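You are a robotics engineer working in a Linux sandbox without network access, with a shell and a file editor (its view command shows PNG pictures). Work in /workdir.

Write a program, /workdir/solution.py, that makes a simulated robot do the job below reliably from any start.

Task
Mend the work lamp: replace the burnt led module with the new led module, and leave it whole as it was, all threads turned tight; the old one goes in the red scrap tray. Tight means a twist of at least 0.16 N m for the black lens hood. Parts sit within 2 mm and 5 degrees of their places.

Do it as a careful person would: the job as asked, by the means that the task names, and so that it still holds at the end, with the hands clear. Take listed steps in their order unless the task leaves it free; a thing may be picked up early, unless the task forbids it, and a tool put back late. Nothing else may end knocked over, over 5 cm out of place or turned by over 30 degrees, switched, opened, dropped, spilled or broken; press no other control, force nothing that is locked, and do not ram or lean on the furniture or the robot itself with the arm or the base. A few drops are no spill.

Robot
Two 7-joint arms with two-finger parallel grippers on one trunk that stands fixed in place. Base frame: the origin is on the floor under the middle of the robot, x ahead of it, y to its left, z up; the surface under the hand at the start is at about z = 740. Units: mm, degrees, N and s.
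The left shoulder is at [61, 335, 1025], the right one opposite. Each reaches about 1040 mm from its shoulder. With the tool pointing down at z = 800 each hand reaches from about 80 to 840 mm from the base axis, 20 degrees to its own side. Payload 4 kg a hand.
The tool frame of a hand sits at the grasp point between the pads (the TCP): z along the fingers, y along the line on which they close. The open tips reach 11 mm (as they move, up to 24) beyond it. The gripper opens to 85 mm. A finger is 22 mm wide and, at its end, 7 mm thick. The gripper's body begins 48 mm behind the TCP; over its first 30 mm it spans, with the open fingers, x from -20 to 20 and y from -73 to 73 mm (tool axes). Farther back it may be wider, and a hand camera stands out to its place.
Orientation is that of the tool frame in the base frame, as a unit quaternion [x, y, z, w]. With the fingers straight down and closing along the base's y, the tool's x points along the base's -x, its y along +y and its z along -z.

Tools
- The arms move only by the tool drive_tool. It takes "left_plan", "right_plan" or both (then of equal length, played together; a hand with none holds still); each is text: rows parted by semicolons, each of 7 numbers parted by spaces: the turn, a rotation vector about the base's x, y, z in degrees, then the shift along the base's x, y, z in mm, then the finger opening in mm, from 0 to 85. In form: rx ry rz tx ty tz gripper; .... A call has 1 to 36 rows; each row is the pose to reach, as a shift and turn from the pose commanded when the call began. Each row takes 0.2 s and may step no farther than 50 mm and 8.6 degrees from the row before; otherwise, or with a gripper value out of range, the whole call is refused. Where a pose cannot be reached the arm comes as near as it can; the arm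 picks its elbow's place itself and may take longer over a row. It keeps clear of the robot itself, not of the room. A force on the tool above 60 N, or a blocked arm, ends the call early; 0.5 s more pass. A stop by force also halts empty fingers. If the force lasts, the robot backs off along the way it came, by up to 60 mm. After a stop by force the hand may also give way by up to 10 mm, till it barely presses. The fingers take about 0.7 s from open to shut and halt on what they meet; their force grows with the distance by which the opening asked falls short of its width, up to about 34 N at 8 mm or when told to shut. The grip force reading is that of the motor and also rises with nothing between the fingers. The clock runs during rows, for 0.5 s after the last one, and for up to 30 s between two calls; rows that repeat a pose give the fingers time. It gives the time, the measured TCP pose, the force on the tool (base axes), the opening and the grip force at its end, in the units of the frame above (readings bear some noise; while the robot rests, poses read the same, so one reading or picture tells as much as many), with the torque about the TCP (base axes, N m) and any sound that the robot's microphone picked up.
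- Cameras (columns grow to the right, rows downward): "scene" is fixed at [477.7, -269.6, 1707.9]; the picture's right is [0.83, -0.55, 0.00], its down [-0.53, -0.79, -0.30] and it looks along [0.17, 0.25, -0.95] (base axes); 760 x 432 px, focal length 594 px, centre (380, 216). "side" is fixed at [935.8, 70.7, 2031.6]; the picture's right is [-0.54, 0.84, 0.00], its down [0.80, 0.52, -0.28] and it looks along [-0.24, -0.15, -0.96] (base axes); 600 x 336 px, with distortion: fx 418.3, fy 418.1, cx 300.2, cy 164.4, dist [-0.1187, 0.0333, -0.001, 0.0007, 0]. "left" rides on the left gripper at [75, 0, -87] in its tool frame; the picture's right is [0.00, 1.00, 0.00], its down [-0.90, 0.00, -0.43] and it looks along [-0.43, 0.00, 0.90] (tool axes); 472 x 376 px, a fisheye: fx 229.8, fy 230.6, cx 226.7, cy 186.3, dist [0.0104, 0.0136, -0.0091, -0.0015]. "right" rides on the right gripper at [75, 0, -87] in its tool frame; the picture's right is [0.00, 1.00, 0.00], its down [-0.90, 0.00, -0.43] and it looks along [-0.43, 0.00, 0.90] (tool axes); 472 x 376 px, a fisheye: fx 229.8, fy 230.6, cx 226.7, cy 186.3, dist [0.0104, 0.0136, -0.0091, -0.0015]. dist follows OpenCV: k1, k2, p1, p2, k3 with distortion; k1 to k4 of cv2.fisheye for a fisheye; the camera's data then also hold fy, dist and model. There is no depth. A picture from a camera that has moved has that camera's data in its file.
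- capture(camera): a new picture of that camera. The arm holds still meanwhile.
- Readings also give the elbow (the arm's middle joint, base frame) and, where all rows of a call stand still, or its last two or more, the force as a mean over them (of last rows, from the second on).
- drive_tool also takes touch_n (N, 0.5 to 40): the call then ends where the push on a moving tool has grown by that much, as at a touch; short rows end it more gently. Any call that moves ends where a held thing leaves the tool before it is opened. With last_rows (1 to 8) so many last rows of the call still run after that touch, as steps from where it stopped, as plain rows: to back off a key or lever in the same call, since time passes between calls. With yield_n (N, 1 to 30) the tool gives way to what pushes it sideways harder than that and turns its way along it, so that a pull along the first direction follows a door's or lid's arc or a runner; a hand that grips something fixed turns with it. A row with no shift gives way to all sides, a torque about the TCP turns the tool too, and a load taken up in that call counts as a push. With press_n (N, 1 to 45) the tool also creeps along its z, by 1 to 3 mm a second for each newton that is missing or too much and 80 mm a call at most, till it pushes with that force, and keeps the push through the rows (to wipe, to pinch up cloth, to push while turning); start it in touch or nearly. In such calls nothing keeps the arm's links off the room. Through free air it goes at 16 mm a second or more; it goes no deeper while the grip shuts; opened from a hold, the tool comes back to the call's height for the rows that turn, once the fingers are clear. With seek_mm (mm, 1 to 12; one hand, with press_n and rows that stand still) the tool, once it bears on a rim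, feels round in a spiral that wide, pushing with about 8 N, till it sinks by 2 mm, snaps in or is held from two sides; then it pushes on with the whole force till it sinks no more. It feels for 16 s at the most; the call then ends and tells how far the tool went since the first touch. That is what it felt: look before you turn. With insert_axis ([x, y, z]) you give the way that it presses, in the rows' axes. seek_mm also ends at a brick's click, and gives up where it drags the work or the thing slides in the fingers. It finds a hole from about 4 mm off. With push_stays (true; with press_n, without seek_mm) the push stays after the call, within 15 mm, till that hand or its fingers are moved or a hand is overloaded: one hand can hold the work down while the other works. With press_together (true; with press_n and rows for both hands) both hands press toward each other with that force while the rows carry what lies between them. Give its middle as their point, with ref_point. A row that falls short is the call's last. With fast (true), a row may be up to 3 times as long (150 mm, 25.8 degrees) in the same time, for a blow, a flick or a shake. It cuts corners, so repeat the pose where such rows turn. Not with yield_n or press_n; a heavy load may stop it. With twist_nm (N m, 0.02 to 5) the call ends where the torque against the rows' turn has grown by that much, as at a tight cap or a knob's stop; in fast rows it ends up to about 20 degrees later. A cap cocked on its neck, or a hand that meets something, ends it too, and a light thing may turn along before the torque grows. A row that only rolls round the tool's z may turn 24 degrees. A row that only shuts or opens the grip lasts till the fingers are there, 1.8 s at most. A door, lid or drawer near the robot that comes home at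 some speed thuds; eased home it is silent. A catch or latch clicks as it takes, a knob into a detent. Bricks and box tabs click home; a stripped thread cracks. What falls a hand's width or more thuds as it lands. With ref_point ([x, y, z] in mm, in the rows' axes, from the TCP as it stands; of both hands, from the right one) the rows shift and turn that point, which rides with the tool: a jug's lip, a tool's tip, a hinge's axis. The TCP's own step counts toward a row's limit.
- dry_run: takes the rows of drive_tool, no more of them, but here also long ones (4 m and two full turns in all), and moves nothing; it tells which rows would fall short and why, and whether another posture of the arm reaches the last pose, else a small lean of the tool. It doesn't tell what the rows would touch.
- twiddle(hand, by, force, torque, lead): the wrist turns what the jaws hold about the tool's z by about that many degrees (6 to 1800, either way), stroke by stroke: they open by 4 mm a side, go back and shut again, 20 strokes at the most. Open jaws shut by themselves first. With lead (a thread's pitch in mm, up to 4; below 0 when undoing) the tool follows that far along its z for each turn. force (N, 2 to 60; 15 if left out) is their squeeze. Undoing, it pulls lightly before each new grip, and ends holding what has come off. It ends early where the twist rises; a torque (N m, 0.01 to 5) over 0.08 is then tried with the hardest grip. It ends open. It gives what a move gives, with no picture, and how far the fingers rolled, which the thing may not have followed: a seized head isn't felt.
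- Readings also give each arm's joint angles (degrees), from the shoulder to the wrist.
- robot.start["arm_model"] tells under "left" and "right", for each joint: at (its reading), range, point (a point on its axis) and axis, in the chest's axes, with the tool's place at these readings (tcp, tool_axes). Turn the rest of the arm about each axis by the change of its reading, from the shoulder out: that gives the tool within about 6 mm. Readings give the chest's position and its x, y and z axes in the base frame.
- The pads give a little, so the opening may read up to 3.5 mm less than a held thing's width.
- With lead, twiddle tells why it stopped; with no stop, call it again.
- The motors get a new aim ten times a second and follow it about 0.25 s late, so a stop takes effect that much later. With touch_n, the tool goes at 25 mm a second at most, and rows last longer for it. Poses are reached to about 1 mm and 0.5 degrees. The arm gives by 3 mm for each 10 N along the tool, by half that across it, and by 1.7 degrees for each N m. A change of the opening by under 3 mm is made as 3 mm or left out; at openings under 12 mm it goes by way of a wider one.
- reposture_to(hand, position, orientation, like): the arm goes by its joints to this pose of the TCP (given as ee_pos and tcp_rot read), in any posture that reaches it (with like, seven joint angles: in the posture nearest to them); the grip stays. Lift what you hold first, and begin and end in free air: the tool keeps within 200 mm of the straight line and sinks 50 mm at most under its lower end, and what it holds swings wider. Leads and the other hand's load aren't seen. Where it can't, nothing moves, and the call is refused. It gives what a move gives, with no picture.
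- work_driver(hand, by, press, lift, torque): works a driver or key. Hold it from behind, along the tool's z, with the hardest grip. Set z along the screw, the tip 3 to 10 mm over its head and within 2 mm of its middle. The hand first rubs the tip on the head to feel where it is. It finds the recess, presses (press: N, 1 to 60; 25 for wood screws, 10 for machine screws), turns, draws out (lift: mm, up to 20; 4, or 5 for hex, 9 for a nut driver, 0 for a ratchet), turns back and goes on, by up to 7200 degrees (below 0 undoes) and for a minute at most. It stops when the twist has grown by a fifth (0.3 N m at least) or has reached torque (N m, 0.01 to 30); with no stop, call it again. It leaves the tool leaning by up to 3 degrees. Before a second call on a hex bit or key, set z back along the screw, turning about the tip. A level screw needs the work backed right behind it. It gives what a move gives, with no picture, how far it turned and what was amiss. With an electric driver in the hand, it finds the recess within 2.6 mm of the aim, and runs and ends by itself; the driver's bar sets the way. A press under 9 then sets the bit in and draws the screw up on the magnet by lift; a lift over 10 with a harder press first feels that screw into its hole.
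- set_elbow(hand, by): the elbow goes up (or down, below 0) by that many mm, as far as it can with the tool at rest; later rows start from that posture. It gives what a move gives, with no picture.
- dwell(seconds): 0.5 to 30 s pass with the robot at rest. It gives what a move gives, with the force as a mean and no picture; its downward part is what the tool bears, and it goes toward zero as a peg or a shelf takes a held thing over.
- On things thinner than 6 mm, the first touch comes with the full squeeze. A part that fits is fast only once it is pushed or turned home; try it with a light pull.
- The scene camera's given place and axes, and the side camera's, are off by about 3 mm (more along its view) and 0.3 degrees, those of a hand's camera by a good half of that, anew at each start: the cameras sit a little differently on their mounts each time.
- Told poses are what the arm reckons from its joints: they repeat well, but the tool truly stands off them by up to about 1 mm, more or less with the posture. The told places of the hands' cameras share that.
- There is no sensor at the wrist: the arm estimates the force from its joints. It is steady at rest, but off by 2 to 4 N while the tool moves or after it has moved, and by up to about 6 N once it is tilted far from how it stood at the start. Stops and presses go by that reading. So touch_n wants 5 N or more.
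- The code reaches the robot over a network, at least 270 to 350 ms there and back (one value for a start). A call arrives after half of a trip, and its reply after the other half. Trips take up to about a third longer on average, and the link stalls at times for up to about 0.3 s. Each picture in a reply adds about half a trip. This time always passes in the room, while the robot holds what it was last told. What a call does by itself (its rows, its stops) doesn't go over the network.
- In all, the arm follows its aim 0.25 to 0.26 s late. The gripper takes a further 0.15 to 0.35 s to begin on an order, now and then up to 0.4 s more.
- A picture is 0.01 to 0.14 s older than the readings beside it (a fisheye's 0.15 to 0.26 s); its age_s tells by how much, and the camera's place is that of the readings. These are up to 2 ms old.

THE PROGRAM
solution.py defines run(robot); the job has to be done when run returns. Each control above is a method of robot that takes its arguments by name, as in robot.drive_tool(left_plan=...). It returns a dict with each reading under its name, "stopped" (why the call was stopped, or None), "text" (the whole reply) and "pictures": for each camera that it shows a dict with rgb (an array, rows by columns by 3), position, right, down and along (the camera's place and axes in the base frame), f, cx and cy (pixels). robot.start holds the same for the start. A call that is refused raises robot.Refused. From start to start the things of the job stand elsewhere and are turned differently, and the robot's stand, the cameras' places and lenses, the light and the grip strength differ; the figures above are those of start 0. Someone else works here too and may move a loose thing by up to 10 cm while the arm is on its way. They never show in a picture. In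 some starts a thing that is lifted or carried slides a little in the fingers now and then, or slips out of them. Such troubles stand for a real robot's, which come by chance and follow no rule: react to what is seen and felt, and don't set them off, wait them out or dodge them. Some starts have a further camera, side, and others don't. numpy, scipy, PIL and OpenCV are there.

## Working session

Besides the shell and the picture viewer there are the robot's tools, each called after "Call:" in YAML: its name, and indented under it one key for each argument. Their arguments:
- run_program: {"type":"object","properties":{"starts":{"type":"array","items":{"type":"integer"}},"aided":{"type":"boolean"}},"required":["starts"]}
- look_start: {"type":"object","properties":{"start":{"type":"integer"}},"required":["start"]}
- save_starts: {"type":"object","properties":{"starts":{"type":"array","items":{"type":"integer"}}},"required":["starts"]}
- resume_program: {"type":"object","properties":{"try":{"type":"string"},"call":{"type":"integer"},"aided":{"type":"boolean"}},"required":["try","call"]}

Start 0 reads:
clock: 0.0
left_ee_pos: [443.3, 122.1, 1081.4]
left_tcp_rot: [0.0, 1.0, 0.0, 0.0]
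left_force: [0.0, 0.0, 0.0]
left_torque: [0.01, 0.0, 0.0]
left_gripper_width: 85.1
left_grip_force: 0.1
left_joint angles: [7.5, 19.9, -30.5, 78.7, 10.0, 84.2, 142.4]
left_elbow: [199.1, 318.0, 1421.9]
right_ee_pos: [540.2, -385.0, 993.0]
right_tcp_rot: [-0.001, 1.0, 0.0, 0.0]
right_force: [0.0, 0.0, 0.0]
right_torque: [0.01, 0.0, 0.0]
right_gripper_width: 85.1
right_grip_force: 0.1
right_joint angles: [32.4, 39.5, 71.2, 84.1, -37.4, 82.8, -140.7]
right_elbow: [295.0, -192.0, 1345.9]
chest position: [-0.2, 0.1, 1024.9]
chest axes: [[1.0, 0.0004, 0.0], [-0.0004, 1.0, 0.0], [0.0, 0.0, 1.0]]
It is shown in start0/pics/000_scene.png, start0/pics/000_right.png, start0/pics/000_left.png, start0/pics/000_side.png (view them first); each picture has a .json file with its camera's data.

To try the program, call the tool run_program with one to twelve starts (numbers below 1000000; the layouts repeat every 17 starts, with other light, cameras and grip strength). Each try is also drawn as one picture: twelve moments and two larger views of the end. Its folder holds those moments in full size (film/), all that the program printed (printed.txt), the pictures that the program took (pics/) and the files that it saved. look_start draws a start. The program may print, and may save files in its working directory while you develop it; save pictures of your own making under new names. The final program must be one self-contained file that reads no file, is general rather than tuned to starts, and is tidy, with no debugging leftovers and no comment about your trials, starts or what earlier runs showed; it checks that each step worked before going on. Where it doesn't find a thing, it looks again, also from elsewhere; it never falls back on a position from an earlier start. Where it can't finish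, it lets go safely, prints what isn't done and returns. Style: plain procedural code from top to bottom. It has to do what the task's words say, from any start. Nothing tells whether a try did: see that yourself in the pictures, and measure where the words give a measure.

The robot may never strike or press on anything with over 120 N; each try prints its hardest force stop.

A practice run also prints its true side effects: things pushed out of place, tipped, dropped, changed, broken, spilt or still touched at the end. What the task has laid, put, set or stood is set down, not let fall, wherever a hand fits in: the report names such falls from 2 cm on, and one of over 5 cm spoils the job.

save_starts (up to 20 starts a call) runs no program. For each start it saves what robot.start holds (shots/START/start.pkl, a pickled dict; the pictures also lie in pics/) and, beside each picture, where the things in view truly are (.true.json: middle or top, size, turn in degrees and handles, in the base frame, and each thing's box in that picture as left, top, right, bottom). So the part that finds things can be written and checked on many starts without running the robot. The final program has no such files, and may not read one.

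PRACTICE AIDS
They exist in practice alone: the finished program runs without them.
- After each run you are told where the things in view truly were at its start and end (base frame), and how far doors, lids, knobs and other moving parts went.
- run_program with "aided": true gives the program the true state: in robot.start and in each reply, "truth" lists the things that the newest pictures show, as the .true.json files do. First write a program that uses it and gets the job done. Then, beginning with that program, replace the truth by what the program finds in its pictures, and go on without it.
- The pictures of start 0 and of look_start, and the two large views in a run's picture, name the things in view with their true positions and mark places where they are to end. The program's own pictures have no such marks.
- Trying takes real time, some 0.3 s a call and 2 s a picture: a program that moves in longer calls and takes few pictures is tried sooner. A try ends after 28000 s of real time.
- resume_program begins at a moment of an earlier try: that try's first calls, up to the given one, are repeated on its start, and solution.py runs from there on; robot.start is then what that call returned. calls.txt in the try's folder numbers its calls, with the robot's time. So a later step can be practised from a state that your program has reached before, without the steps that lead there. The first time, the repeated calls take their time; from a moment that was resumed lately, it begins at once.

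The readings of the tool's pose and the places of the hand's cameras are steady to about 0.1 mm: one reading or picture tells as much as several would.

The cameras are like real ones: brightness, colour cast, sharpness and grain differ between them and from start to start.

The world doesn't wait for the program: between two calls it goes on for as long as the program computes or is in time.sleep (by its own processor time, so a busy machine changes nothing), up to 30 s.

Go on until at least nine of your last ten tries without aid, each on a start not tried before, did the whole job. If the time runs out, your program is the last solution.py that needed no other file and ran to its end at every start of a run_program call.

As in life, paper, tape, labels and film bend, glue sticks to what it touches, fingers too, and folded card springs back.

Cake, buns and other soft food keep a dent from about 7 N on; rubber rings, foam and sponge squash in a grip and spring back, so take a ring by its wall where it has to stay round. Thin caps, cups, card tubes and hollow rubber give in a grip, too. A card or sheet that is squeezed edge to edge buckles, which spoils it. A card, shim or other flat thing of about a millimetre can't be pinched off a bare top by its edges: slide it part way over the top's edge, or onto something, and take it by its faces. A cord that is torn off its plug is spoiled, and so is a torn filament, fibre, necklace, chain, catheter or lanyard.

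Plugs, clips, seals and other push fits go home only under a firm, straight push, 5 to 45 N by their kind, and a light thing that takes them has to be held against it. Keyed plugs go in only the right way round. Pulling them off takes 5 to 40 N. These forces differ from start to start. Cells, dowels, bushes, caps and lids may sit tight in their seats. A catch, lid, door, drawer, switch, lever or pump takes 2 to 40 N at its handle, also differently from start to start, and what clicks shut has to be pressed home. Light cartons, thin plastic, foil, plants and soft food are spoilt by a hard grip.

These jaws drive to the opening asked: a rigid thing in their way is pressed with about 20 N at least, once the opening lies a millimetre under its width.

```bash
cd /workdir; ls -laR . | head -50; cat start0/pics/*.json; nproc; python3 -c "import cv2,scipy,numpy;print(cv2.__version__,scipy.__version__,numpy.__version__)"
```

```text
.:
total 16
drwxr-xr-x  4 agent agent 4096 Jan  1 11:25 .
drwxr-xr-x 22 root  root  4096 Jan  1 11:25 ..
drwxr-xr-x  2 agent agent 4096 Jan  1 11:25 pics
drwxr-xr-x  3 agent agent 4096 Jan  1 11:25 start0

./pics:
total 8
drwxr-xr-x 2 agent agent 4096 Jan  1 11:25 .
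drwxr-xr-x 4 agent agent 4096 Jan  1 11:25 ..

./start0:
total 12
drwxr-xr-x 3 agent agent 4096 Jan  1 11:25 .
drwxr-xr-x 4 agent agent 4096 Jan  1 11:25 ..
drwxr-xr-x 2 agent agent 4096 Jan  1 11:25 pics

./start0/pics:
total 1132
drwxr-xr-x 2 agent agent   4096 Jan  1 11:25 .
drwxr-xr-x 3 agent agent   4096 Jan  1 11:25 ..
-rw-r--r-- 1 agent agent    270 Jan  1  1970 000_left.json
-rw-r--r-- 1 agent agent 225252 Jan  1  1970 000_left.png
-rw-r--r-- 1 agent agent    266 Jan  1  1970 000_right.json
-rw-r--r-- 1 agent agent 205549 Jan  1  1970 000_right.png
-rw-r--r-- 1 agent agent    197 Jan  1  1970 000_scene.json
-rw-r--r-- 1 agent agent 443429 Jan  1  1970 000_scene.png
-rw-r--r-- 1 agent agent    271 Jan  1  1970 000_side.json
-rw-r--r-- 1 agent agent 250590 Jan  1  1970 000_side.png
{"position": [368.2, 121.9, 1168.8], "right": [-0.001, 1.0, -0.0002], "down": [0.9032, 0.0009, 0.4292], "along": [0.4292, 0.0003, -0.9032], "f": 229.8, "cx": 226.7, "cy": 186.3, "fy": 230.6, "dist": [0.0104, 0.0136, -0.0091, -0.0015], "model": "fisheye", "age_s": 0.202}{"position": [465.5, -385.2, 1080.4], "right": [-0.002, 1.0, -0.0007], "down": [0.9028, 0.0021, 0.43], "along": [0.43, 0.0002, -0.9028], "f": 229.8, "cx": 226.7, "cy": 186.3, "fy": 230.6, "dist": [0.0104, 0.0136, -0.0091, -0.0015], "model": "fisheye", "age_s": 0.22}{"position": [477.7, -269.6, 1707.9], "right": [0.8329, -0.5534, 0.0], "down": [-0.5275, -0.7939, -0.3024], "along": [0.1673, 0.2519, -0.9532], "f": 593.5, "cx": 380.0, "cy": 216.0, "age_s": 0.101}{"position": [935.8, 70.7, 2031.6], "right": [-0.5446, 0.8387, 0.0], "down": [0.804, 0.5221, -0.2846], "along": [-0.2387, -0.155, -0.9587], "f": 418.3, "cx": 300.2, "cy": 164.4, "fy": 418.1, "dist": [-0.1187, 0.0333, -0.001, 0.0007, 0], "model": "radial", "age_s": 0.051}2
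4.12.0 1.16.1 2.3.5
```

View /workdir/start0/pics/000_scene.png

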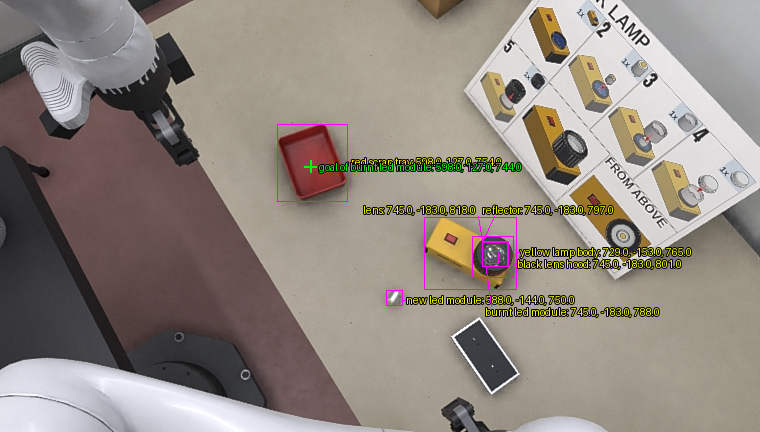

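View /workdir/start0/pics/000_right.png

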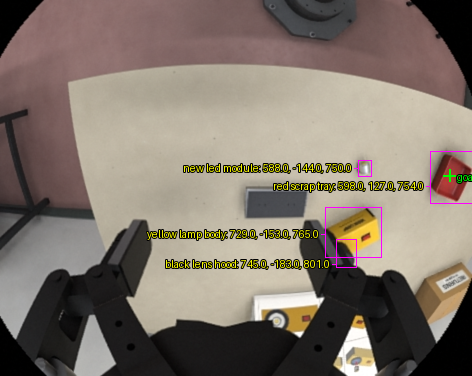

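View /workdir/start0/pics/000_left.png

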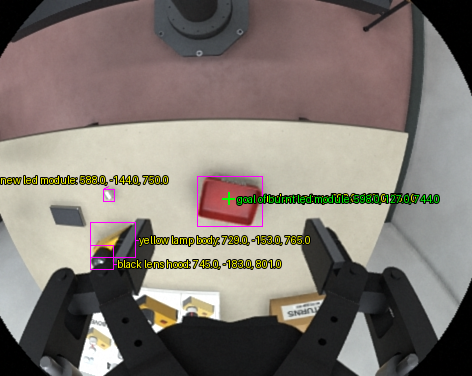

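View /workdir/start0/pics/000_side.png

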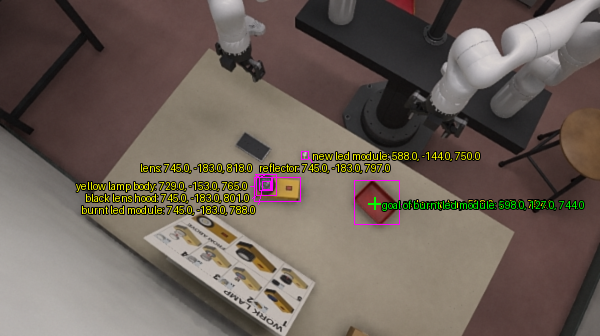

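Call:
save_starts:
  starts: [0,1,2,3,4,5,6,7,8,9,10,11,12,13,14,15,16]

```text
shots/0: start.pkl, pics/000_scene.true.json, pics/000_right.true.json, pics/000_left.true.json, pics/000_side.true.json
shots/1: start.pkl, pics/000_scene.true.json, pics/000_right.true.json, pics/000_left.true.json, pics/000_side.true.json
shots/2: start.pkl, pics/000_scene.true.json, pics/000_right.true.json, pics/000_left.true.json, pics/000_side.true.json
shots/3: start.pkl, pics/000_scene.true.json, pics/000_right.true.json, pics/000_left.true.json, pics/000_side.true.json
shots/4: start.pkl, pics/000_scene.true.json, pics/000_right.true.json, pics/000_left.true.json, pics/000_side.true.json
shots/5: start.pkl, pics/000_scene.true.json, pics/000_right.true.json, pics/000_left.true.json, pics/000_side.true.json
shots/6: start.pkl, pics/000_scene.true.json, pics/000_right.true.json, pics/000_left.true.json, pics/000_side.true.json
shots/7: start.pkl, pics/000_scene.true.json, pics/000_right.true.json, pics/000_left.true.json, pics/000_side.true.json
shots/8: start.pkl, pics/000_scene.true.json, pics/000_right.true.json, pics/000_left.true.json, pics/000_side.true.json
shots/9: start.pkl, pics/000_scene.true.json, pics/000_right.true.json, pics/000_left.true.json, pics/000_side.true.json
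shots/10: start.pkl, pics/000_scene.true.json, pics/000_right.true.json, pics/000_left.true.json, pics/000_side.true.json
shots/11: start.pkl, pics/000_scene.true.json, pics/000_right.true.json, pics/000_left.true.json, pics/000_side.true.json
shots/12: start.pkl, pics/000_scene.true.json, pics/000_right.true.json, pics/000_left.true.json, pics/000_side.true.json
shots/13: start.pkl, pics/000_scene.true.json, pics/000_right.true.json, pics/000_left.true.json, pics/000_side.true.json
shots/14: start.pkl, pics/000_scene.true.json, pics/000_right.true.json, pics/000_left.true.json, pics/000_side.true.json
shots/15: start.pkl, pics/000_scene.true.json, pics/000_right.true.json, pics/000_left.true.json, pics/000_side.true.json
shots/16: start.pkl, pics/000_scene.true.json, pics/000_right.true.json, pics/000_left.true.json, pics/000_side.true.json
```

```bash
cd /workdir; ls -la shots/0 shots/0/pics; cat shots/0/pics/000_scene.true.json; python3 -c "
import pickle
d=pickle.load(open('shots/0/start.pkl','rb'))
for k,v in d.items():
    if k=='pictures':
        for c,p in v.items(): print(c,{a:(b.shape if a=='rgb' else b) for a,b in p.items()})
    else: print(k,':',v)
"
```

```text
shots/0:
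total 2612
drwxr-xr-x  3 agent agent    4096 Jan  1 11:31 .
drwxr-xr-x 19 agent agent    4096 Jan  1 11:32 ..
drwxr-xr-x  2 agent agent    4096 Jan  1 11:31 pics
-rw-r--r--  1 agent agent 2659913 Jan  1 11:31 start.pkl

shots/0/pics:
total 1144
drwxr-xr-x 2 agent agent   4096 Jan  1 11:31 .
drwxr-xr-x 3 agent agent   4096 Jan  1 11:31 ..
-rw-r--r-- 1 agent agent    270 Jan  1  1970 000_left.json
-rw-r--r-- 1 agent agent 225046 Jan  1  1970 000_left.png
-rw-r--r-- 1 agent agent   1242 Jan  1  1970 000_left.true.json
-rw-r--r-- 1 agent agent    266 Jan  1  1970 000_right.json
-rw-r--r-- 1 agent agent 205745 Jan  1  1970 000_right.png
-rw-r--r-- 1 agent agent   1244 Jan  1  1970 000_right.true.json
-rw-r--r-- 1 agent agent    197 Jan  1  1970 000_scene.json
-rw-r--r-- 1 agent agent 445837 Jan  1  1970 000_scene.png
-rw-r--r-- 1 agent agent   1331 Jan  1  1970 000_scene.true.json
-rw-r--r-- 1 agent agent    271 Jan  1  1970 000_side.json
-rw-r--r-- 1 agent agent 249052 Jan  1  1970 000_side.png
-rw-r--r-- 1 agent agent   1331 Jan  1  1970 000_side.true.json
{"time_s": 0.0, "things": [{"name": "yellow lamp body", "centre": [729.0, -153.0, 765.0], "size": [134.0, 58.0, 50.0], "yaw": -62.0, "tilt": 0, "foot_top_z": [740.0, 790.0], "box": [424, 217, 516, 289]}, {"name": "reflector", "centre": [745.0, -183.0, 797.0], "size": [44.0, 44.0, 30.0], "yaw": -62.0, "tilt": 0, "foot_top_z": [782.0, 812.0], "box": [482, 242, 507, 266]}, {"name": "lens", "centre": [745.0, -183.0, 818.0], "size": [44.0, 44.0, 25.0], "yaw": -62.0, "tilt": 0, "foot_top_z": [806.0, 831.0], "box": [482, 241, 508, 266]}, {"name": "new led module", "centre": [588.0, -144.0, 750.0], "size": [20.0, 20.0, 25.0], "yaw": -157.0, "tilt": 90, "foot_top_z": [740.0, 760.0], "box": [386, 290, 402, 305]}, {"name": "black lens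 hood", "centre": [745.0, -183.0, 801.0], "size": [58.0, 58.0, 37.0], "yaw": -62.0, "tilt": 0, "foot_top_z": [782.0, 819.0], "box": [472, 236, 513, 277]}, {"name": "burnt led module", "centre": [745.0, -183.0, 788.0], "size": [20.0, 20.0, 25.0], "yaw": -62.0, "tilt": 0, "foot_top_z": [776.0, 801.0], "box": [485, 251, 498, 263]}, {"name": "scrap tray", "top": [598.0, 127.0, 744.0], "size": [108.0, 78.0], "yaw": -103.0}, {"name": "red scrap tray", "centre": [598.0, 127.0, 754.0], "size": [120.0, 90.0, 28.0], "yaw": -103.0, "tilt": 0, "foot_top_z": [740.0, 768.0], "box": [277, 124, 347, 201]}]}stopped : None
text : clock: 0.0
left_ee_pos: [443.3, 122.1, 1081.4]
left_tcp_rot: [0.0, 1.0, 0.0, 0.0]
left_force: [0.0, 0.0, 0.0]
left_torque: [0.01, 0.0, 0.0]
left_gripper_width: 85.1
left_grip_force: 0.1
left_joint angles: [7.5, 19.9, -30.5, 78.7, 10.0, 84.2, 142.4]
left_elbow: [199.1, 318.0, 1421.9]
right_ee_pos: [540.2, -385.0, 993.0]
right_tcp_rot: [-0.001, 1.0, 0.0, 0.0]
right_force: [0.0, 0.0, 0.0]
right_torque: [0.01, 0.0, 0.0]
right_gripper_width: 85.1
right_grip_force: 0.1
right_joint angles: [32.4, 39.5, 71.2, 84.1, -37.4, 82.8, -140.7]
right_elbow: [295.0, -192.0, 1345.9]
chest position: [-0.2, 0.1, 1024.9]
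chest axes: [[1.0, 0.0004, 0.0], [-0.0004, 1.0, 0.0], [0.0, 0.0, 1.0]]
clock : 0.0
left_ee_pos : [443.3, 122.1, 1081.4]
left_tcp_rot : [0.0, 1.0, 0.0, 0.0]
left_force : [0.0, 0.0, 0.0]
left_torque : [0.01, 0.0, 0.0]
left_gripper_width : 85.1
left_grip_force : 0.1
left_joint angles : [7.5, 19.9, -30.5, 78.7, 10.0, 84.2, 142.4]
left_elbow : [199.1, 318.0, 1421.9]
right_ee_pos : [540.2, -385.0, 993.0]
right_tcp_rot : [-0.001, 1.0, 0.0, 0.0]
right_force : [0.0, 0.0, 0.0]
right_torque : [0.01, 0.0, 0.0]
right_gripper_width : 85.1
right_grip_force : 0.1
right_joint angles : [32.4, 39.5, 71.2, 84.1, -37.4, 82.8, -140.7]
right_elbow : [295.0, -192.0, 1345.9]
chest position : [-0.2, 0.1, 1024.9]
chest axes : [[1.0, 0.0004, 0.0], [-0.0004, 1.0, 0.0], [0.0, 0.0, 1.0]]
scene {'position': array([ 477.7, -269.6, 1707.9]), 'right': array([ 0.8329, -0.5534,  0.    ]), 'down': array([-0.5275, -0.7939, -0.3024]), 'along': array([ 0.1673,  0.2519, -0.9532]), 'f': 593.5, 'cx': 380.0, 'cy': 216.0, 'age_s': 0.101, 'rgb': (432, 760, 3)}
right {'position': array([ 465.5, -385.2, 1080.4]), 'right': array([-2.e-03,  1.e+00, -7.e-04]), 'down': array([0.9028, 0.0021, 0.43  ]), 'along': array([ 4.300e-01,  2.000e-04, -9.028e-01]), 'f': 229.8, 'cx': 226.7, 'cy': 186.3, 'fy': 230.6, 'dist': array([ 0.0104,  0.0136, -0.0091, -0.0015]), 'model': 'fisheye', 'age_s': 0.22, 'rgb': (376, 472, 3)}
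left {'position': array([ 368.2,  121.9, 1168.8]), 'right': array([-1.e-03,  1.e+00, -2.e-04]), 'down': array([9.032e-01, 9.000e-04, 4.292e-01]), 'along': array([ 4.292e-01,  3.000e-04, -9.032e-01]), 'f': 229.8, 'cx': 226.7, 'cy': 186.3, 'fy': 230.6, 'dist': array([ 0.0104,  0.0136, -0.0091, -0.0015]), 'model': 'fisheye', 'age_s': 0.202, 'rgb': (376, 472, 3)}
side {'position': array([ 935.8,   70.7, 2031.6]), 'right': array([-0.5446,  0.8387,  0.    ]), 'down': array([ 0.804 ,  0.5221, -0.2846]), 'along': array([-0.2387, -0.155 , -0.9587]), 'f': 418.3, 'cx': 300.2, 'cy': 164.4, 'fy': 418.1, 'dist': array([-0.1187,  0.0333, -0.001 ,  0.0007,  0.    ]), 'model': 'radial', 'age_s': 0.051, 'rgb': (336, 600, 3)}
arm_model : {'left': {'at': [7.53, 19.86, -30.54, 78.65, 10.01, 84.18, 142.44], 'range': [[-175.0, 175.0], [-126.0, 126.0], [-175.0, 175.0], [2.0, 145.0], [-175.0, 175.0], [-117.0, 117.0], [-175.0, 175.0]], 'point': [[60.0, 330.0, -128.4], [60.7, 335.3, 0.0], [132.4, 332.3, 197.9], [199.5, 317.9, 396.8], [360.1, 186.4, 376.7], [443.5, 121.9, 365.9], [443.3, 121.9, 198.5]], 'axis': [[0.0, 0.0, -1.0], [0.1311, 0.9914, 0.0], [0.3368, -0.0445, 0.9405], [0.5867, 0.7912, -0.1726], [0.7883, -0.6068, -0.1018], [0.61, 0.7924, 0.0002], [-0.0002, 0.0004, -1.0]], 'slides': [False, False, False, False, False, False, False], 'tcp': [443.3, 121.9, 56.4], 'tool_axes': [[-1.0, 0.0004, 0.0002], [0.0004, 1.0, 0.0004], [-0.0002, 0.0004, -1.0]]}, 'right': {'at': [32.36, 39.48, 71.15, 84.09, -37.37, 82.8, -140.73], 'range': [[-175.0, 175.0], [-126.0, 126.0], [-175.0, 175.0], [2.0, 145.0], [-175.0, 175.0], [-117.0, 117.0], [-175.0, 175.0]], 'point': [[60.0, -330.0, -128.4], [62.9, -334.5, 0.0], [179.3, -268.3, 162.4], [295.1, -192.5, 320.9], [458.2, -319.0, 291.0], [539.7, -385.4, 277.8], [539.9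, -385.2, 110.4]], 'axis': [[0.0, 0.0, 1.0], [-0.5352, 0.8447, 0.0], [-0.5371, -0.3403, -0.7718], [0.4441, 0.6638, -0.6018], [-0.7686, 0.6274, 0.1249], [0.6324, 0.7746, 0.0005], [-0.0007, -0.0001, 1.0]], 'slides': [False, False, False, False, False, False, False], 'tcp': [540.0, -385.2, -31.7], 'tool_axes': [[-1.0, -0.0006, -0.0007], [-0.0006, 1.0, 0.0001], [0.0007, 0.0001, -1.0]]}}
```

```bash
cd /workdir; mkdir -p dev; cat > dev/ov.py <<'E'
import pickle,json,cv2,numpy as np
ims=[]
for s in range(17):
    d=pickle.load(open(f'shots/{s}/start.pkl','rb'))
    print('START',s,list(d['pictures']),d['left_ee_pos'],d['right_ee_pos'],d['chest position'],d['pictures']['scene']['position'],d['pictures']['scene']['f'],d['pictures']['scene']['rgb'].shape,d['pictures']['left']['rgb'].shape,d['pictures']['left']['f'])
    for t in json.load(open(f'shots/{s}/pics/000_scene.true.json'))['things']:
        if 'centre' in t: print('   ',t['name'],t['centre'],t['size'],t['yaw'],t['tilt'],t['foot_top_z'])
    im=d['pictures']['scene']['rgb'][:,:,::-1].copy()
    im=cv2.resize(im,(760,432))
    cv2.putText(im,str(s),(10,30),0,1,(0,255,0),2)
    ims.append(im)
ims.append(ims[0]*0)
for k in range(3):
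    cv2.imwrite(f'dev/ov{k}.png',np.vstack([np.hstack(ims[k*6+i*2:k*6+i*2+2]) for i in range(3)]))
E
python3 dev/ov.py
```

```text
START 0 ['scene', 'right', 'left', 'side'] [443.3, 122.1, 1081.4] [540.2, -385.0, 993.0] [-0.2, 0.1, 1024.9] [ 477.7 -269.6 1707.9] 593.5 (432, 760, 3) (376, 472, 3) 229.8
    yellow lamp body [729.0, -153.0, 765.0] [134.0, 58.0, 50.0] -62.0 0 [740.0, 790.0]
    reflector [745.0, -183.0, 797.0] [44.0, 44.0, 30.0] -62.0 0 [782.0, 812.0]
    lens [745.0, -183.0, 818.0] [44.0, 44.0, 25.0] -62.0 0 [806.0, 831.0]
    new led module [588.0, -144.0, 750.0] [20.0, 20.0, 25.0] -157.0 90 [740.0, 760.0]
    black lens hood [745.0, -183.0, 801.0] [58.0, 58.0, 37.0] -62.0 0 [782.0, 819.0]
    burnt led module [745.0, -183.0, 788.0] [20.0, 20.0, 25.0] -62.0 0 [776.0, 801.0]
    red scrap tray [598.0, 127.0, 754.0] [120.0, 90.0, 28.0] -103.0 0 [740.0, 768.0]
START 1 ['scene', 'right', 'left', 'side'] [454.3, 71.3, 1045.9] [501.5, -415.7, 1074.0] [-0.0, 0.1, 1024.7] [ 559.1  419.1 1498.9] 593.5 (432, 760, 3) (376, 472, 3) 229.8
    yellow lamp body [560.0, -172.0, 765.0] [134.0, 58.0, 50.0] -69.0 0 [740.0, 790.0]
    reflector [572.0, -204.0, 797.0] [44.0, 44.0, 30.0] -69.0 0 [782.0, 812.0]
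    lens [572.0, -204.0, 818.0] [44.0, 44.0, 25.0] -69.0 0 [806.0, 831.0]
    new led module [299.0, -96.0, 750.0] [20.0, 20.0, 25.0] 73.0 90 [740.0, 760.0]
    black lens hood [572.0, -204.0, 801.0] [58.0, 58.0, 37.0] -69.0 0 [782.0, 819.0]
    burnt led module [572.0, -204.0, 788.0] [20.0, 20.0, 25.0] -69.0 0 [776.0, 801.0]
    red scrap tray [390.0, 67.0, 754.0] [120.0, 90.0, 28.0] -54.0 0 [740.0, 768.0]
    work lamp leaflet [774.0, -204.0, 873.0] [420.0, 193.0, 265.0] -101.0 0 [740.0, 1005.0]
START 2 ['scene', 'right', 'left', 'side'] [534.0, 98.8, 995.7] [475.7, -262.2, 1081.9] [0.2, -0.2, 1024.9] [ 190.2 -825.8 1398.5] 593.5 (432, 760, 3) (376, 472, 3) 229.8
    yellow lamp body [510.0, -70.0, 765.0] [134.0, 58.0, 50.0] -174.0 0 [740.0, 790.0]
    reflector [476.0, -73.0, 797.0] [44.0, 44.0, 30.0] -174.0 0 [782.0, 812.0]
    lens [476.0, -73.0, 818.0] [44.0, 44.0, 25.0] -174.0 0 [806.0, 831.0]
    new led module [663.0, -284.0, 750.0] [20.0, 20.0, 25.0] -154.0 90 [740.0, 760.0]
    black lens hood [476.0, -73.0, 801.0] [58.0, 58.0, 37.0] -174.0 0 [782.0, 819.0]
    burnt led module [476.0, -73.0, 788.0] [20.0, 20.0, 25.0] -174.0 0 [776.0, 801.0]
    red scrap tray [697.0, 29.0, 754.0] [120.0, 90.0, 28.0] -124.0 0 [740.0, 768.0]
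    work lamp leaflet [821.0, -357.0, 873.0] [420.0, 193.0, 265.0] -96.0 0 [740.0, 1005.0]
START 3 ['scene', 'right', 'left', 'side'] [521.7, 152.6, 1038.6] [517.1, -369.5, 992.0] [-0.1, 0.0, 1024.9] [ 152.   332.5 1615.1] 488.6 (432, 760, 3) (376, 472, 3) 229.8
    yellow lamp body [555.0, -85.0, 765.0] [134.0, 58.0, 50.0] -113.0 0 [740.0, 790.0]
    reflector [542.0, -117.0, 797.0] [44.0, 44.0, 30.0] -113.0 0 [782.0, 812.0]
    lens [542.0, -117.0, 818.0] [44.0, 44.0, 25.0] -113.0 0 [806.0, 831.0]
    new led module [421.0, -361.0, 750.0] [20.0, 20.0, 25.0] 148.0 90 [740.0, 760.0]
    black lens hood [542.0, -117.0, 801.0] [58.0, 58.0, 37.0] -113.0 0 [782.0, 819.0]
    burnt led module [542.0, -117.0, 788.0] [20.0, 20.0, 25.0] -113.0 0 [776.0, 801.0]
    red scrap tray [448.0, 121.0, 754.0] [120.0, 90.0, 28.0] -94.0 0 [740.0, 768.0]
    work lamp leaflet [766.0, -286.0, 873.0] [420.0, 193.0, 265.0] -91.0 0 [740.0, 1005.0]
START 4 ['scene', 'right', 'left', 'side'] [507.8, 193.4, 1040.6] [478.1, -258.1, 1034.5] [-0.1, -0.1, 1024.8] [ 566.6  552.3 1633.9] 452.4 (432, 760, 3) (376, 472, 3) 229.8
    yellow lamp body [604.0, -98.0, 765.0] [134.0, 58.0, 50.0] -74.0 0 [740.0, 790.0]
    reflector [613.0, -130.0, 797.0] [44.0, 44.0, 30.0] -74.0 0 [782.0, 812.0]
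    lens [613.0, -130.0, 818.0] [44.0, 44.0, 25.0] -74.0 0 [806.0, 831.0]
    new led module [686.0, 50.0, 750.0] [20.0, 20.0, 25.0] -156.0 90 [740.0, 760.0]
    black lens hood [613.0, -130.0, 801.0] [58.0, 58.0, 37.0] -74.0 0 [782.0, 819.0]
    burnt led module [613.0, -130.0, 788.0] [20.0, 20.0, 25.0] -74.0 0 [776.0, 801.0]
    red scrap tray [670.0, 302.0, 754.0] [120.0, 90.0, 28.0] -119.0 0 [740.0, 768.0]
START 5 ['scene', 'right', 'left', 'side'] [473.3, 267.4, 1064.3] [441.4, -130.3, 1099.6] [-0.1, -0.1, 1024.9] [ 854.3  657.4 1379.7] 506.1 (432, 760, 3) (376, 472, 3) 229.8
    yellow lamp body [652.0, 99.0, 765.0] [134.0, 58.0, 50.0] -118.0 0 [740.0, 790.0]
    reflector [636.0, 69.0, 797.0] [44.0, 44.0, 30.0] -118.0 0 [782.0, 812.0]
    lens [636.0, 69.0, 818.0] [44.0, 44.0, 25.0] -118.0 0 [806.0, 831.0]
    new led module [555.0, -129.0, 750.0] [20.0, 20.0, 25.0] 168.0 90 [740.0, 760.0]
    black lens hood [636.0, 69.0, 801.0] [58.0, 58.0, 37.0] -118.0 0 [782.0, 819.0]
    burnt led module [636.0, 69.0, 788.0] [20.0, 20.0, 25.0] -118.0 0 [776.0, 801.0]
    red scrap tray [596.0, 261.0, 754.0] [120.0, 90.0, 28.0] -93.0 0 [740.0, 768.0]
START 6 ['scene', 'right', 'left', 'side'] [510.4, 186.1, 1001.6] [529.9, -335.2, 1015.0] [-0.1, -0.0, 1024.8] [ 854.   598.7 1462.3] 580.7 (432, 760, 3) (376, 472, 3) 229.8
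    yellow lamp body [612.0, -67.0, 765.0] [134.0, 58.0, 50.0] -135.0 0 [740.0, 790.0]
    reflector [588.0, -91.0, 797.0] [44.0, 44.0, 30.0] -135.0 0 [782.0, 812.0]
    lens [588.0, -91.0, 818.0] [44.0, 44.0, 25.0] -135.0 0 [806.0, 831.0]
    new led module [770.0, -78.0, 750.0] [20.0, 20.0, 25.0] -117.0 90 [740.0, 760.0]
    black lens hood [588.0, -91.0, 801.0] [58.0, 58.0, 37.0] -135.0 0 [782.0, 819.0]
    red scrap tray [574.0, 179.0, 754.0] [120.0, 90.0, 28.0] -124.0 0 [740.0, 768.0]
START 7 ['scene', 'right', 'left', 'side'] [457.1, 52.4, 1015.9] [461.3, -349.6, 1025.8] [0.0, 0.2, 1024.7] [ 256.5  654.2 1778.9] 593.5 (432, 760, 3) (376, 472, 3) 229.8
    yellow lamp body [459.0, -69.0, 765.0] [134.0, 58.0, 50.0] -85.0 0 [740.0, 790.0]
    reflector [462.0, -102.0, 797.0] [44.0, 44.0, 30.0] -85.0 0 [782.0, 812.0]
    lens [462.0, -102.0, 818.0] [44.0, 44.0, 25.0] -85.0 0 [806.0, 831.0]
    new led module [659.0, -335.0, 750.0] [20.0, 20.0, 25.0] -30.0 90 [740.0, 760.0]
    black lens hood [462.0, -102.0, 801.0] [58.0, 58.0, 37.0] -85.0 0 [782.0, 819.0]
    burnt led module [462.0, -102.0, 788.0] [20.0, 20.0, 25.0] -85.0 0 [776.0, 801.0]
    red scrap tray [692.0, 63.0, 754.0] [120.0, 90.0, 28.0] -28.0 0 [740.0, 768.0]
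    work lamp leaflet [844.0, -293.0, 873.0] [420.0, 193.0, 265.0] -96.0 0 [740.0, 1005.0]
START 8 ['scene', 'right', 'left', 'side'] [456.6, 53.1, 1011.6] [508.3, -367.4, 1039.2] [0.1, 0.0, 1024.8] [ 775.4  486.  1525.7] 501.9 (432, 760, 3) (376, 472, 3) 229.8
    yellow lamp body [564.0, -126.0, 765.0] [134.0, 58.0, 50.0] -108.0 0 [740.0, 790.0]
    reflector [553.0, -159.0, 797.0] [44.0, 44.0, 30.0] -108.0 0 [782.0, 812.0]
    lens [553.0, -159.0, 818.0] [44.0, 44.0, 25.0] -108.0 0 [806.0, 831.0]
    new led module [670.0, -136.0, 750.0] [20.0, 20.0, 25.0] -138.0 90 [740.0, 760.0]
    black lens hood [553.0, -159.0, 801.0] [58.0, 58.0, 37.0] -108.0 0 [782.0, 819.0]
    burnt led module [553.0, -159.0, 788.0] [20.0, 20.0, 25.0] -108.0 0 [776.0, 801.0]
    red scrap tray [718.0, 100.0, 754.0] [120.0, 90.0, 28.0] -117.0 0 [740.0, 768.0]
START 9 ['scene', 'right', 'left', 'side'] [465.0, 281.0, 1070.4] [427.3, -169.5, 1095.8] [0.0, 0.0, 1024.7] [ 348.3 -803.8 1770.2] 593.5 (432, 760, 3) (376, 472, 3) 229.8
    yellow lamp body [572.0, 31.0, 765.0] [134.0, 58.0, 50.0] -79.0 0 [740.0, 790.0]
    reflector [578.0, -3.0, 797.0] [44.0, 44.0, 30.0] -79.0 0 [782.0, 812.0]
    lens [578.0, -3.0, 818.0] [44.0, 44.0, 25.0] -79.0 0 [806.0, 831.0]
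    new led module [723.0, 22.0, 750.0] [20.0, 20.0, 25.0] 34.0 90 [740.0, 760.0]
    black lens hood [578.0, -3.0, 801.0] [58.0, 58.0, 37.0] -79.0 0 [782.0, 819.0]
    burnt led module [578.0, -3.0, 788.0] [20.0, 20.0, 25.0] -79.0 0 [776.0, 801.0]
    red scrap tray [732.0, 173.0, 754.0] [120.0, 90.0, 28.0] -70.0 0 [740.0, 768.0]
START 10 ['scene', 'right', 'left', 'side'] [523.5, 145.1, 1036.9] [480.8, -253.2, 1062.7] [-0.0, -0.1, 1024.7] [  54.8  356.7 1626.8] 558.5 (432, 760, 3) (376, 472, 3) 229.8
    yellow lamp body [563.0, -55.0, 765.0] [134.0, 58.0, 50.0] -119.0 0 [740.0, 790.0]
    reflector [547.0, -84.0, 797.0] [44.0, 44.0, 30.0] -119.0 0 [782.0, 812.0]
    lens [547.0, -84.0, 818.0] [44.0, 44.0, 25.0] -119.0 0 [806.0, 831.0]
    new led module [443.0, -204.0, 750.0] [20.0, 20.0, 25.0] -113.0 90 [740.0, 760.0]
    black lens hood [547.0, -84.0, 801.0] [58.0, 58.0, 37.0] -119.0 0 [782.0, 819.0]
    burnt led module [547.0, -84.0, 788.0] [20.0, 20.0, 25.0] -119.0 0 [776.0, 801.0]
    red scrap tray [549.0, 209.0, 754.0] [120.0, 90.0, 28.0] -102.0 0 [740.0, 768.0]
START 11 ['scene', 'right', 'left', 'side'] [450.9, 304.1, 1075.7] [536.3, -83.2, 990.7] [0.0, 0.1, 1024.7] [ 730.2  871.1 1789.7] 593.5 (432, 760, 3) (376, 472, 3) 229.8
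    yellow lamp body [671.0, 91.0, 765.0] [134.0, 58.0, 50.0] -117.0 0 [740.0, 790.0]
    reflector [656.0, 60.0, 797.0] [44.0, 44.0, 30.0] -117.0 0 [782.0, 812.0]
    lens [656.0, 60.0, 818.0] [44.0, 44.0, 25.0] -117.0 0 [806.0, 831.0]
    new led module [622.0, 196.0, 750.0] [20.0, 20.0, 25.0] 57.0 90 [740.0, 760.0]
    black lens hood [656.0, 60.0, 801.0] [58.0, 58.0, 37.0] -117.0 0 [782.0, 819.0]
    burnt led module [656.0, 60.0, 788.0] [20.0, 20.0, 25.0] -117.0 0 [776.0, 801.0]
    red scrap tray [481.0, 251.0, 754.0] [120.0, 90.0, 28.0] -59.0 0 [740.0, 768.0]
    work lamp leaflet [884.0, -137.0, 873.0] [420.0, 193.0, 265.0] -90.0 0 [740.0, 1005.0]
START 12 ['scene', 'right', 'left', 'side'] [442.3, 126.3, 1052.1] [482.7, -250.0, 1022.8] [-0.0, 0.0, 1024.9] [ 762.6  628.6 1439.3] 512.9 (432, 760, 3) (376, 472, 3) 229.8
    yellow lamp body [501.0, -2.0, 765.0] [134.0, 58.0, 50.0] -91.0 0 [740.0, 790.0]
    reflector [500.0, -36.0, 797.0] [44.0, 44.0, 30.0] -91.0 0 [782.0, 812.0]
    lens [500.0, -36.0, 818.0] [44.0, 44.0, 25.0] -91.0 0 [806.0, 831.0]
    new led module [480.0, -205.0, 750.0] [20.0, 20.0, 25.0] -57.0 90 [740.0, 760.0]
    black lens hood [500.0, -36.0, 801.0] [58.0, 58.0, 37.0] -91.0 0 [782.0, 819.0]
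    burnt led module [500.0, -36.0, 788.0] [20.0, 20.0, 25.0] -91.0 0 [776.0, 801.0]
    red scrap tray [624.0, 236.0, 754.0] [120.0, 90.0, 28.0] -115.0 0 [740.0, 768.0]
    work lamp leaflet [779.0, -95.0, 873.0] [420.0, 193.0, 265.0] -78.0 0 [740.0, 1005.0]
START 13 ['scene', 'right', 'left', 'side'] [446.2, 108.4, 1056.6] [497.6, -219.4, 1062.0] [0.0, 0.0, 1024.8] [ 541.6  483.8 1548.8] 538.6 (432, 760, 3) (376, 472, 3) 229.8
    yellow lamp body [725.0, -82.0, 765.0] [134.0, 58.0, 50.0] -105.0 0 [740.0, 790.0]
    reflector [716.0, -115.0, 797.0] [44.0, 44.0, 30.0] -105.0 0 [782.0, 812.0]
    lens [716.0, -115.0, 818.0] [44.0, 44.0, 25.0] -105.0 0 [806.0, 831.0]
    new led module [581.0, 30.0, 750.0] [20.0, 20.0, 25.0] -37.0 90 [740.0, 760.0]
    black lens hood [716.0, -115.0, 801.0] [58.0, 58.0, 37.0] -105.0 0 [782.0, 819.0]
    burnt led module [716.0, -115.0, 788.0] [20.0, 20.0, 25.0] -105.0 0 [776.0, 801.0]
    red scrap tray [622.0, 166.0, 754.0] [120.0, 90.0, 28.0] -64.0 0 [740.0, 768.0]
START 14 ['scene', 'right', 'left', 'side'] [458.4, 33.1, 995.5] [540.1, -318.7, 991.5] [0.0, -0.3, 1025.0] [ 784.9  354.4 1636.7] 479.3 (432, 760, 3) (376, 472, 3) 229.8
    yellow lamp body [626.0, -148.0, 765.0] [134.0, 58.0, 50.0] -102.0 0 [740.0, 790.0]
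    reflector [618.0, -182.0, 797.0] [44.0, 44.0, 30.0] -102.0 0 [782.0, 812.0]
    lens [618.0, -182.0, 818.0] [44.0, 44.0, 25.0] -102.0 0 [806.0, 831.0]
    new led module [663.0, -304.0, 750.0] [20.0, 20.0, 25.0] 154.0 90 [740.0, 760.0]
    black lens hood [618.0, -182.0, 801.0] [58.0, 58.0, 37.0] -102.0 0 [782.0, 819.0]
    burnt led module [618.0, -182.0, 788.0] [20.0, 20.0, 25.0] -102.0 0 [776.0, 801.0]
    work lamp leaflet [874.0, -286.0, 873.0] [420.0, 193.0, 265.0] -76.0 0 [740.0, 1005.0]
    red scrap tray [712.0, 146.0, 754.0] [120.0, 90.0, 28.0] -51.0 0 [740.0, 768.0]
START 15 ['scene', 'right', 'left', 'side'] [518.7, 162.1, 1026.0] [528.1, -338.3, 1005.9] [0.0, -0.1, 1024.8] [ 853.9 -614.2 1551.9] 413.4 (432, 760, 3) (376, 472, 3) 229.8
    yellow lamp body [529.0, -22.0, 765.0] [134.0, 58.0, 50.0] -102.0 0 [740.0, 790.0]
    reflector [522.0, -56.0, 797.0] [44.0, 44.0, 30.0] -102.0 0 [782.0, 812.0]
    lens [522.0, -56.0, 818.0] [44.0, 44.0, 25.0] -102.0 0 [806.0, 831.0]
    new led module [631.0, -341.0, 750.0] [20.0, 20.0, 25.0] 177.0 90 [740.0, 760.0]
    black lens hood [522.0, -56.0, 801.0] [58.0, 58.0, 37.0] -102.0 0 [782.0, 819.0]
    burnt led module [522.0, -56.0, 788.0] [20.0, 20.0, 25.0] -102.0 0 [776.0, 801.0]
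    red scrap tray [561.0, 134.0, 754.0] [120.0, 90.0, 28.0] -88.0 0 [740.0, 768.0]
    work lamp leaflet [815.0, -344.0, 873.0] [420.0, 193.0, 265.0] -100.0 0 [740.0, 1005.0]
    returns carton [865.0, 270.0, 795.0] [220.0, 150.0, 110.0] -84.0 0 [740.0, 850.0]
START 16 ['scene', 'right', 'left', 'side'] [518.9, 262.5, 1014.5] [450.2, -91.2, 1059.8] [0.1, -0.1, 1024.6] [  88.2  452.8 1527.6] 593.5 (432, 760, 3) (376, 472, 3) 229.8
    yellow lamp body [597.0, 84.0, 765.0] [134.0, 58.0, 50.0] -106.0 0 [740.0, 790.0]
    reflector [588.0, 52.0, 797.0] [44.0, 44.0, 30.0] -106.0 0 [782.0, 812.0]
    lens [588.0, 52.0, 818.0] [44.0, 44.0, 25.0] -106.0 0 [806.0, 831.0]
    new led module [501.0, -67.0, 750.0] [20.0, 20.0, 25.0] 130.0 90 [740.0, 760.0]
    black lens hood [588.0, 52.0, 801.0] [58.0, 58.0, 37.0] -106.0 0 [782.0, 819.0]
    burnt led module [588.0, 52.0, 788.0] [20.0, 20.0, 25.0] -106.0 0 [776.0, 801.0]
    red scrap tray [502.0, 267.0, 754.0] [120.0, 90.0, 28.0] -88.0 0 [740.0, 768.0]
    work lamp leaflet [777.0, 57.0, 873.0] [420.0, 193.0, 265.0] -84.0 0 [740.0, 1005.0]
```

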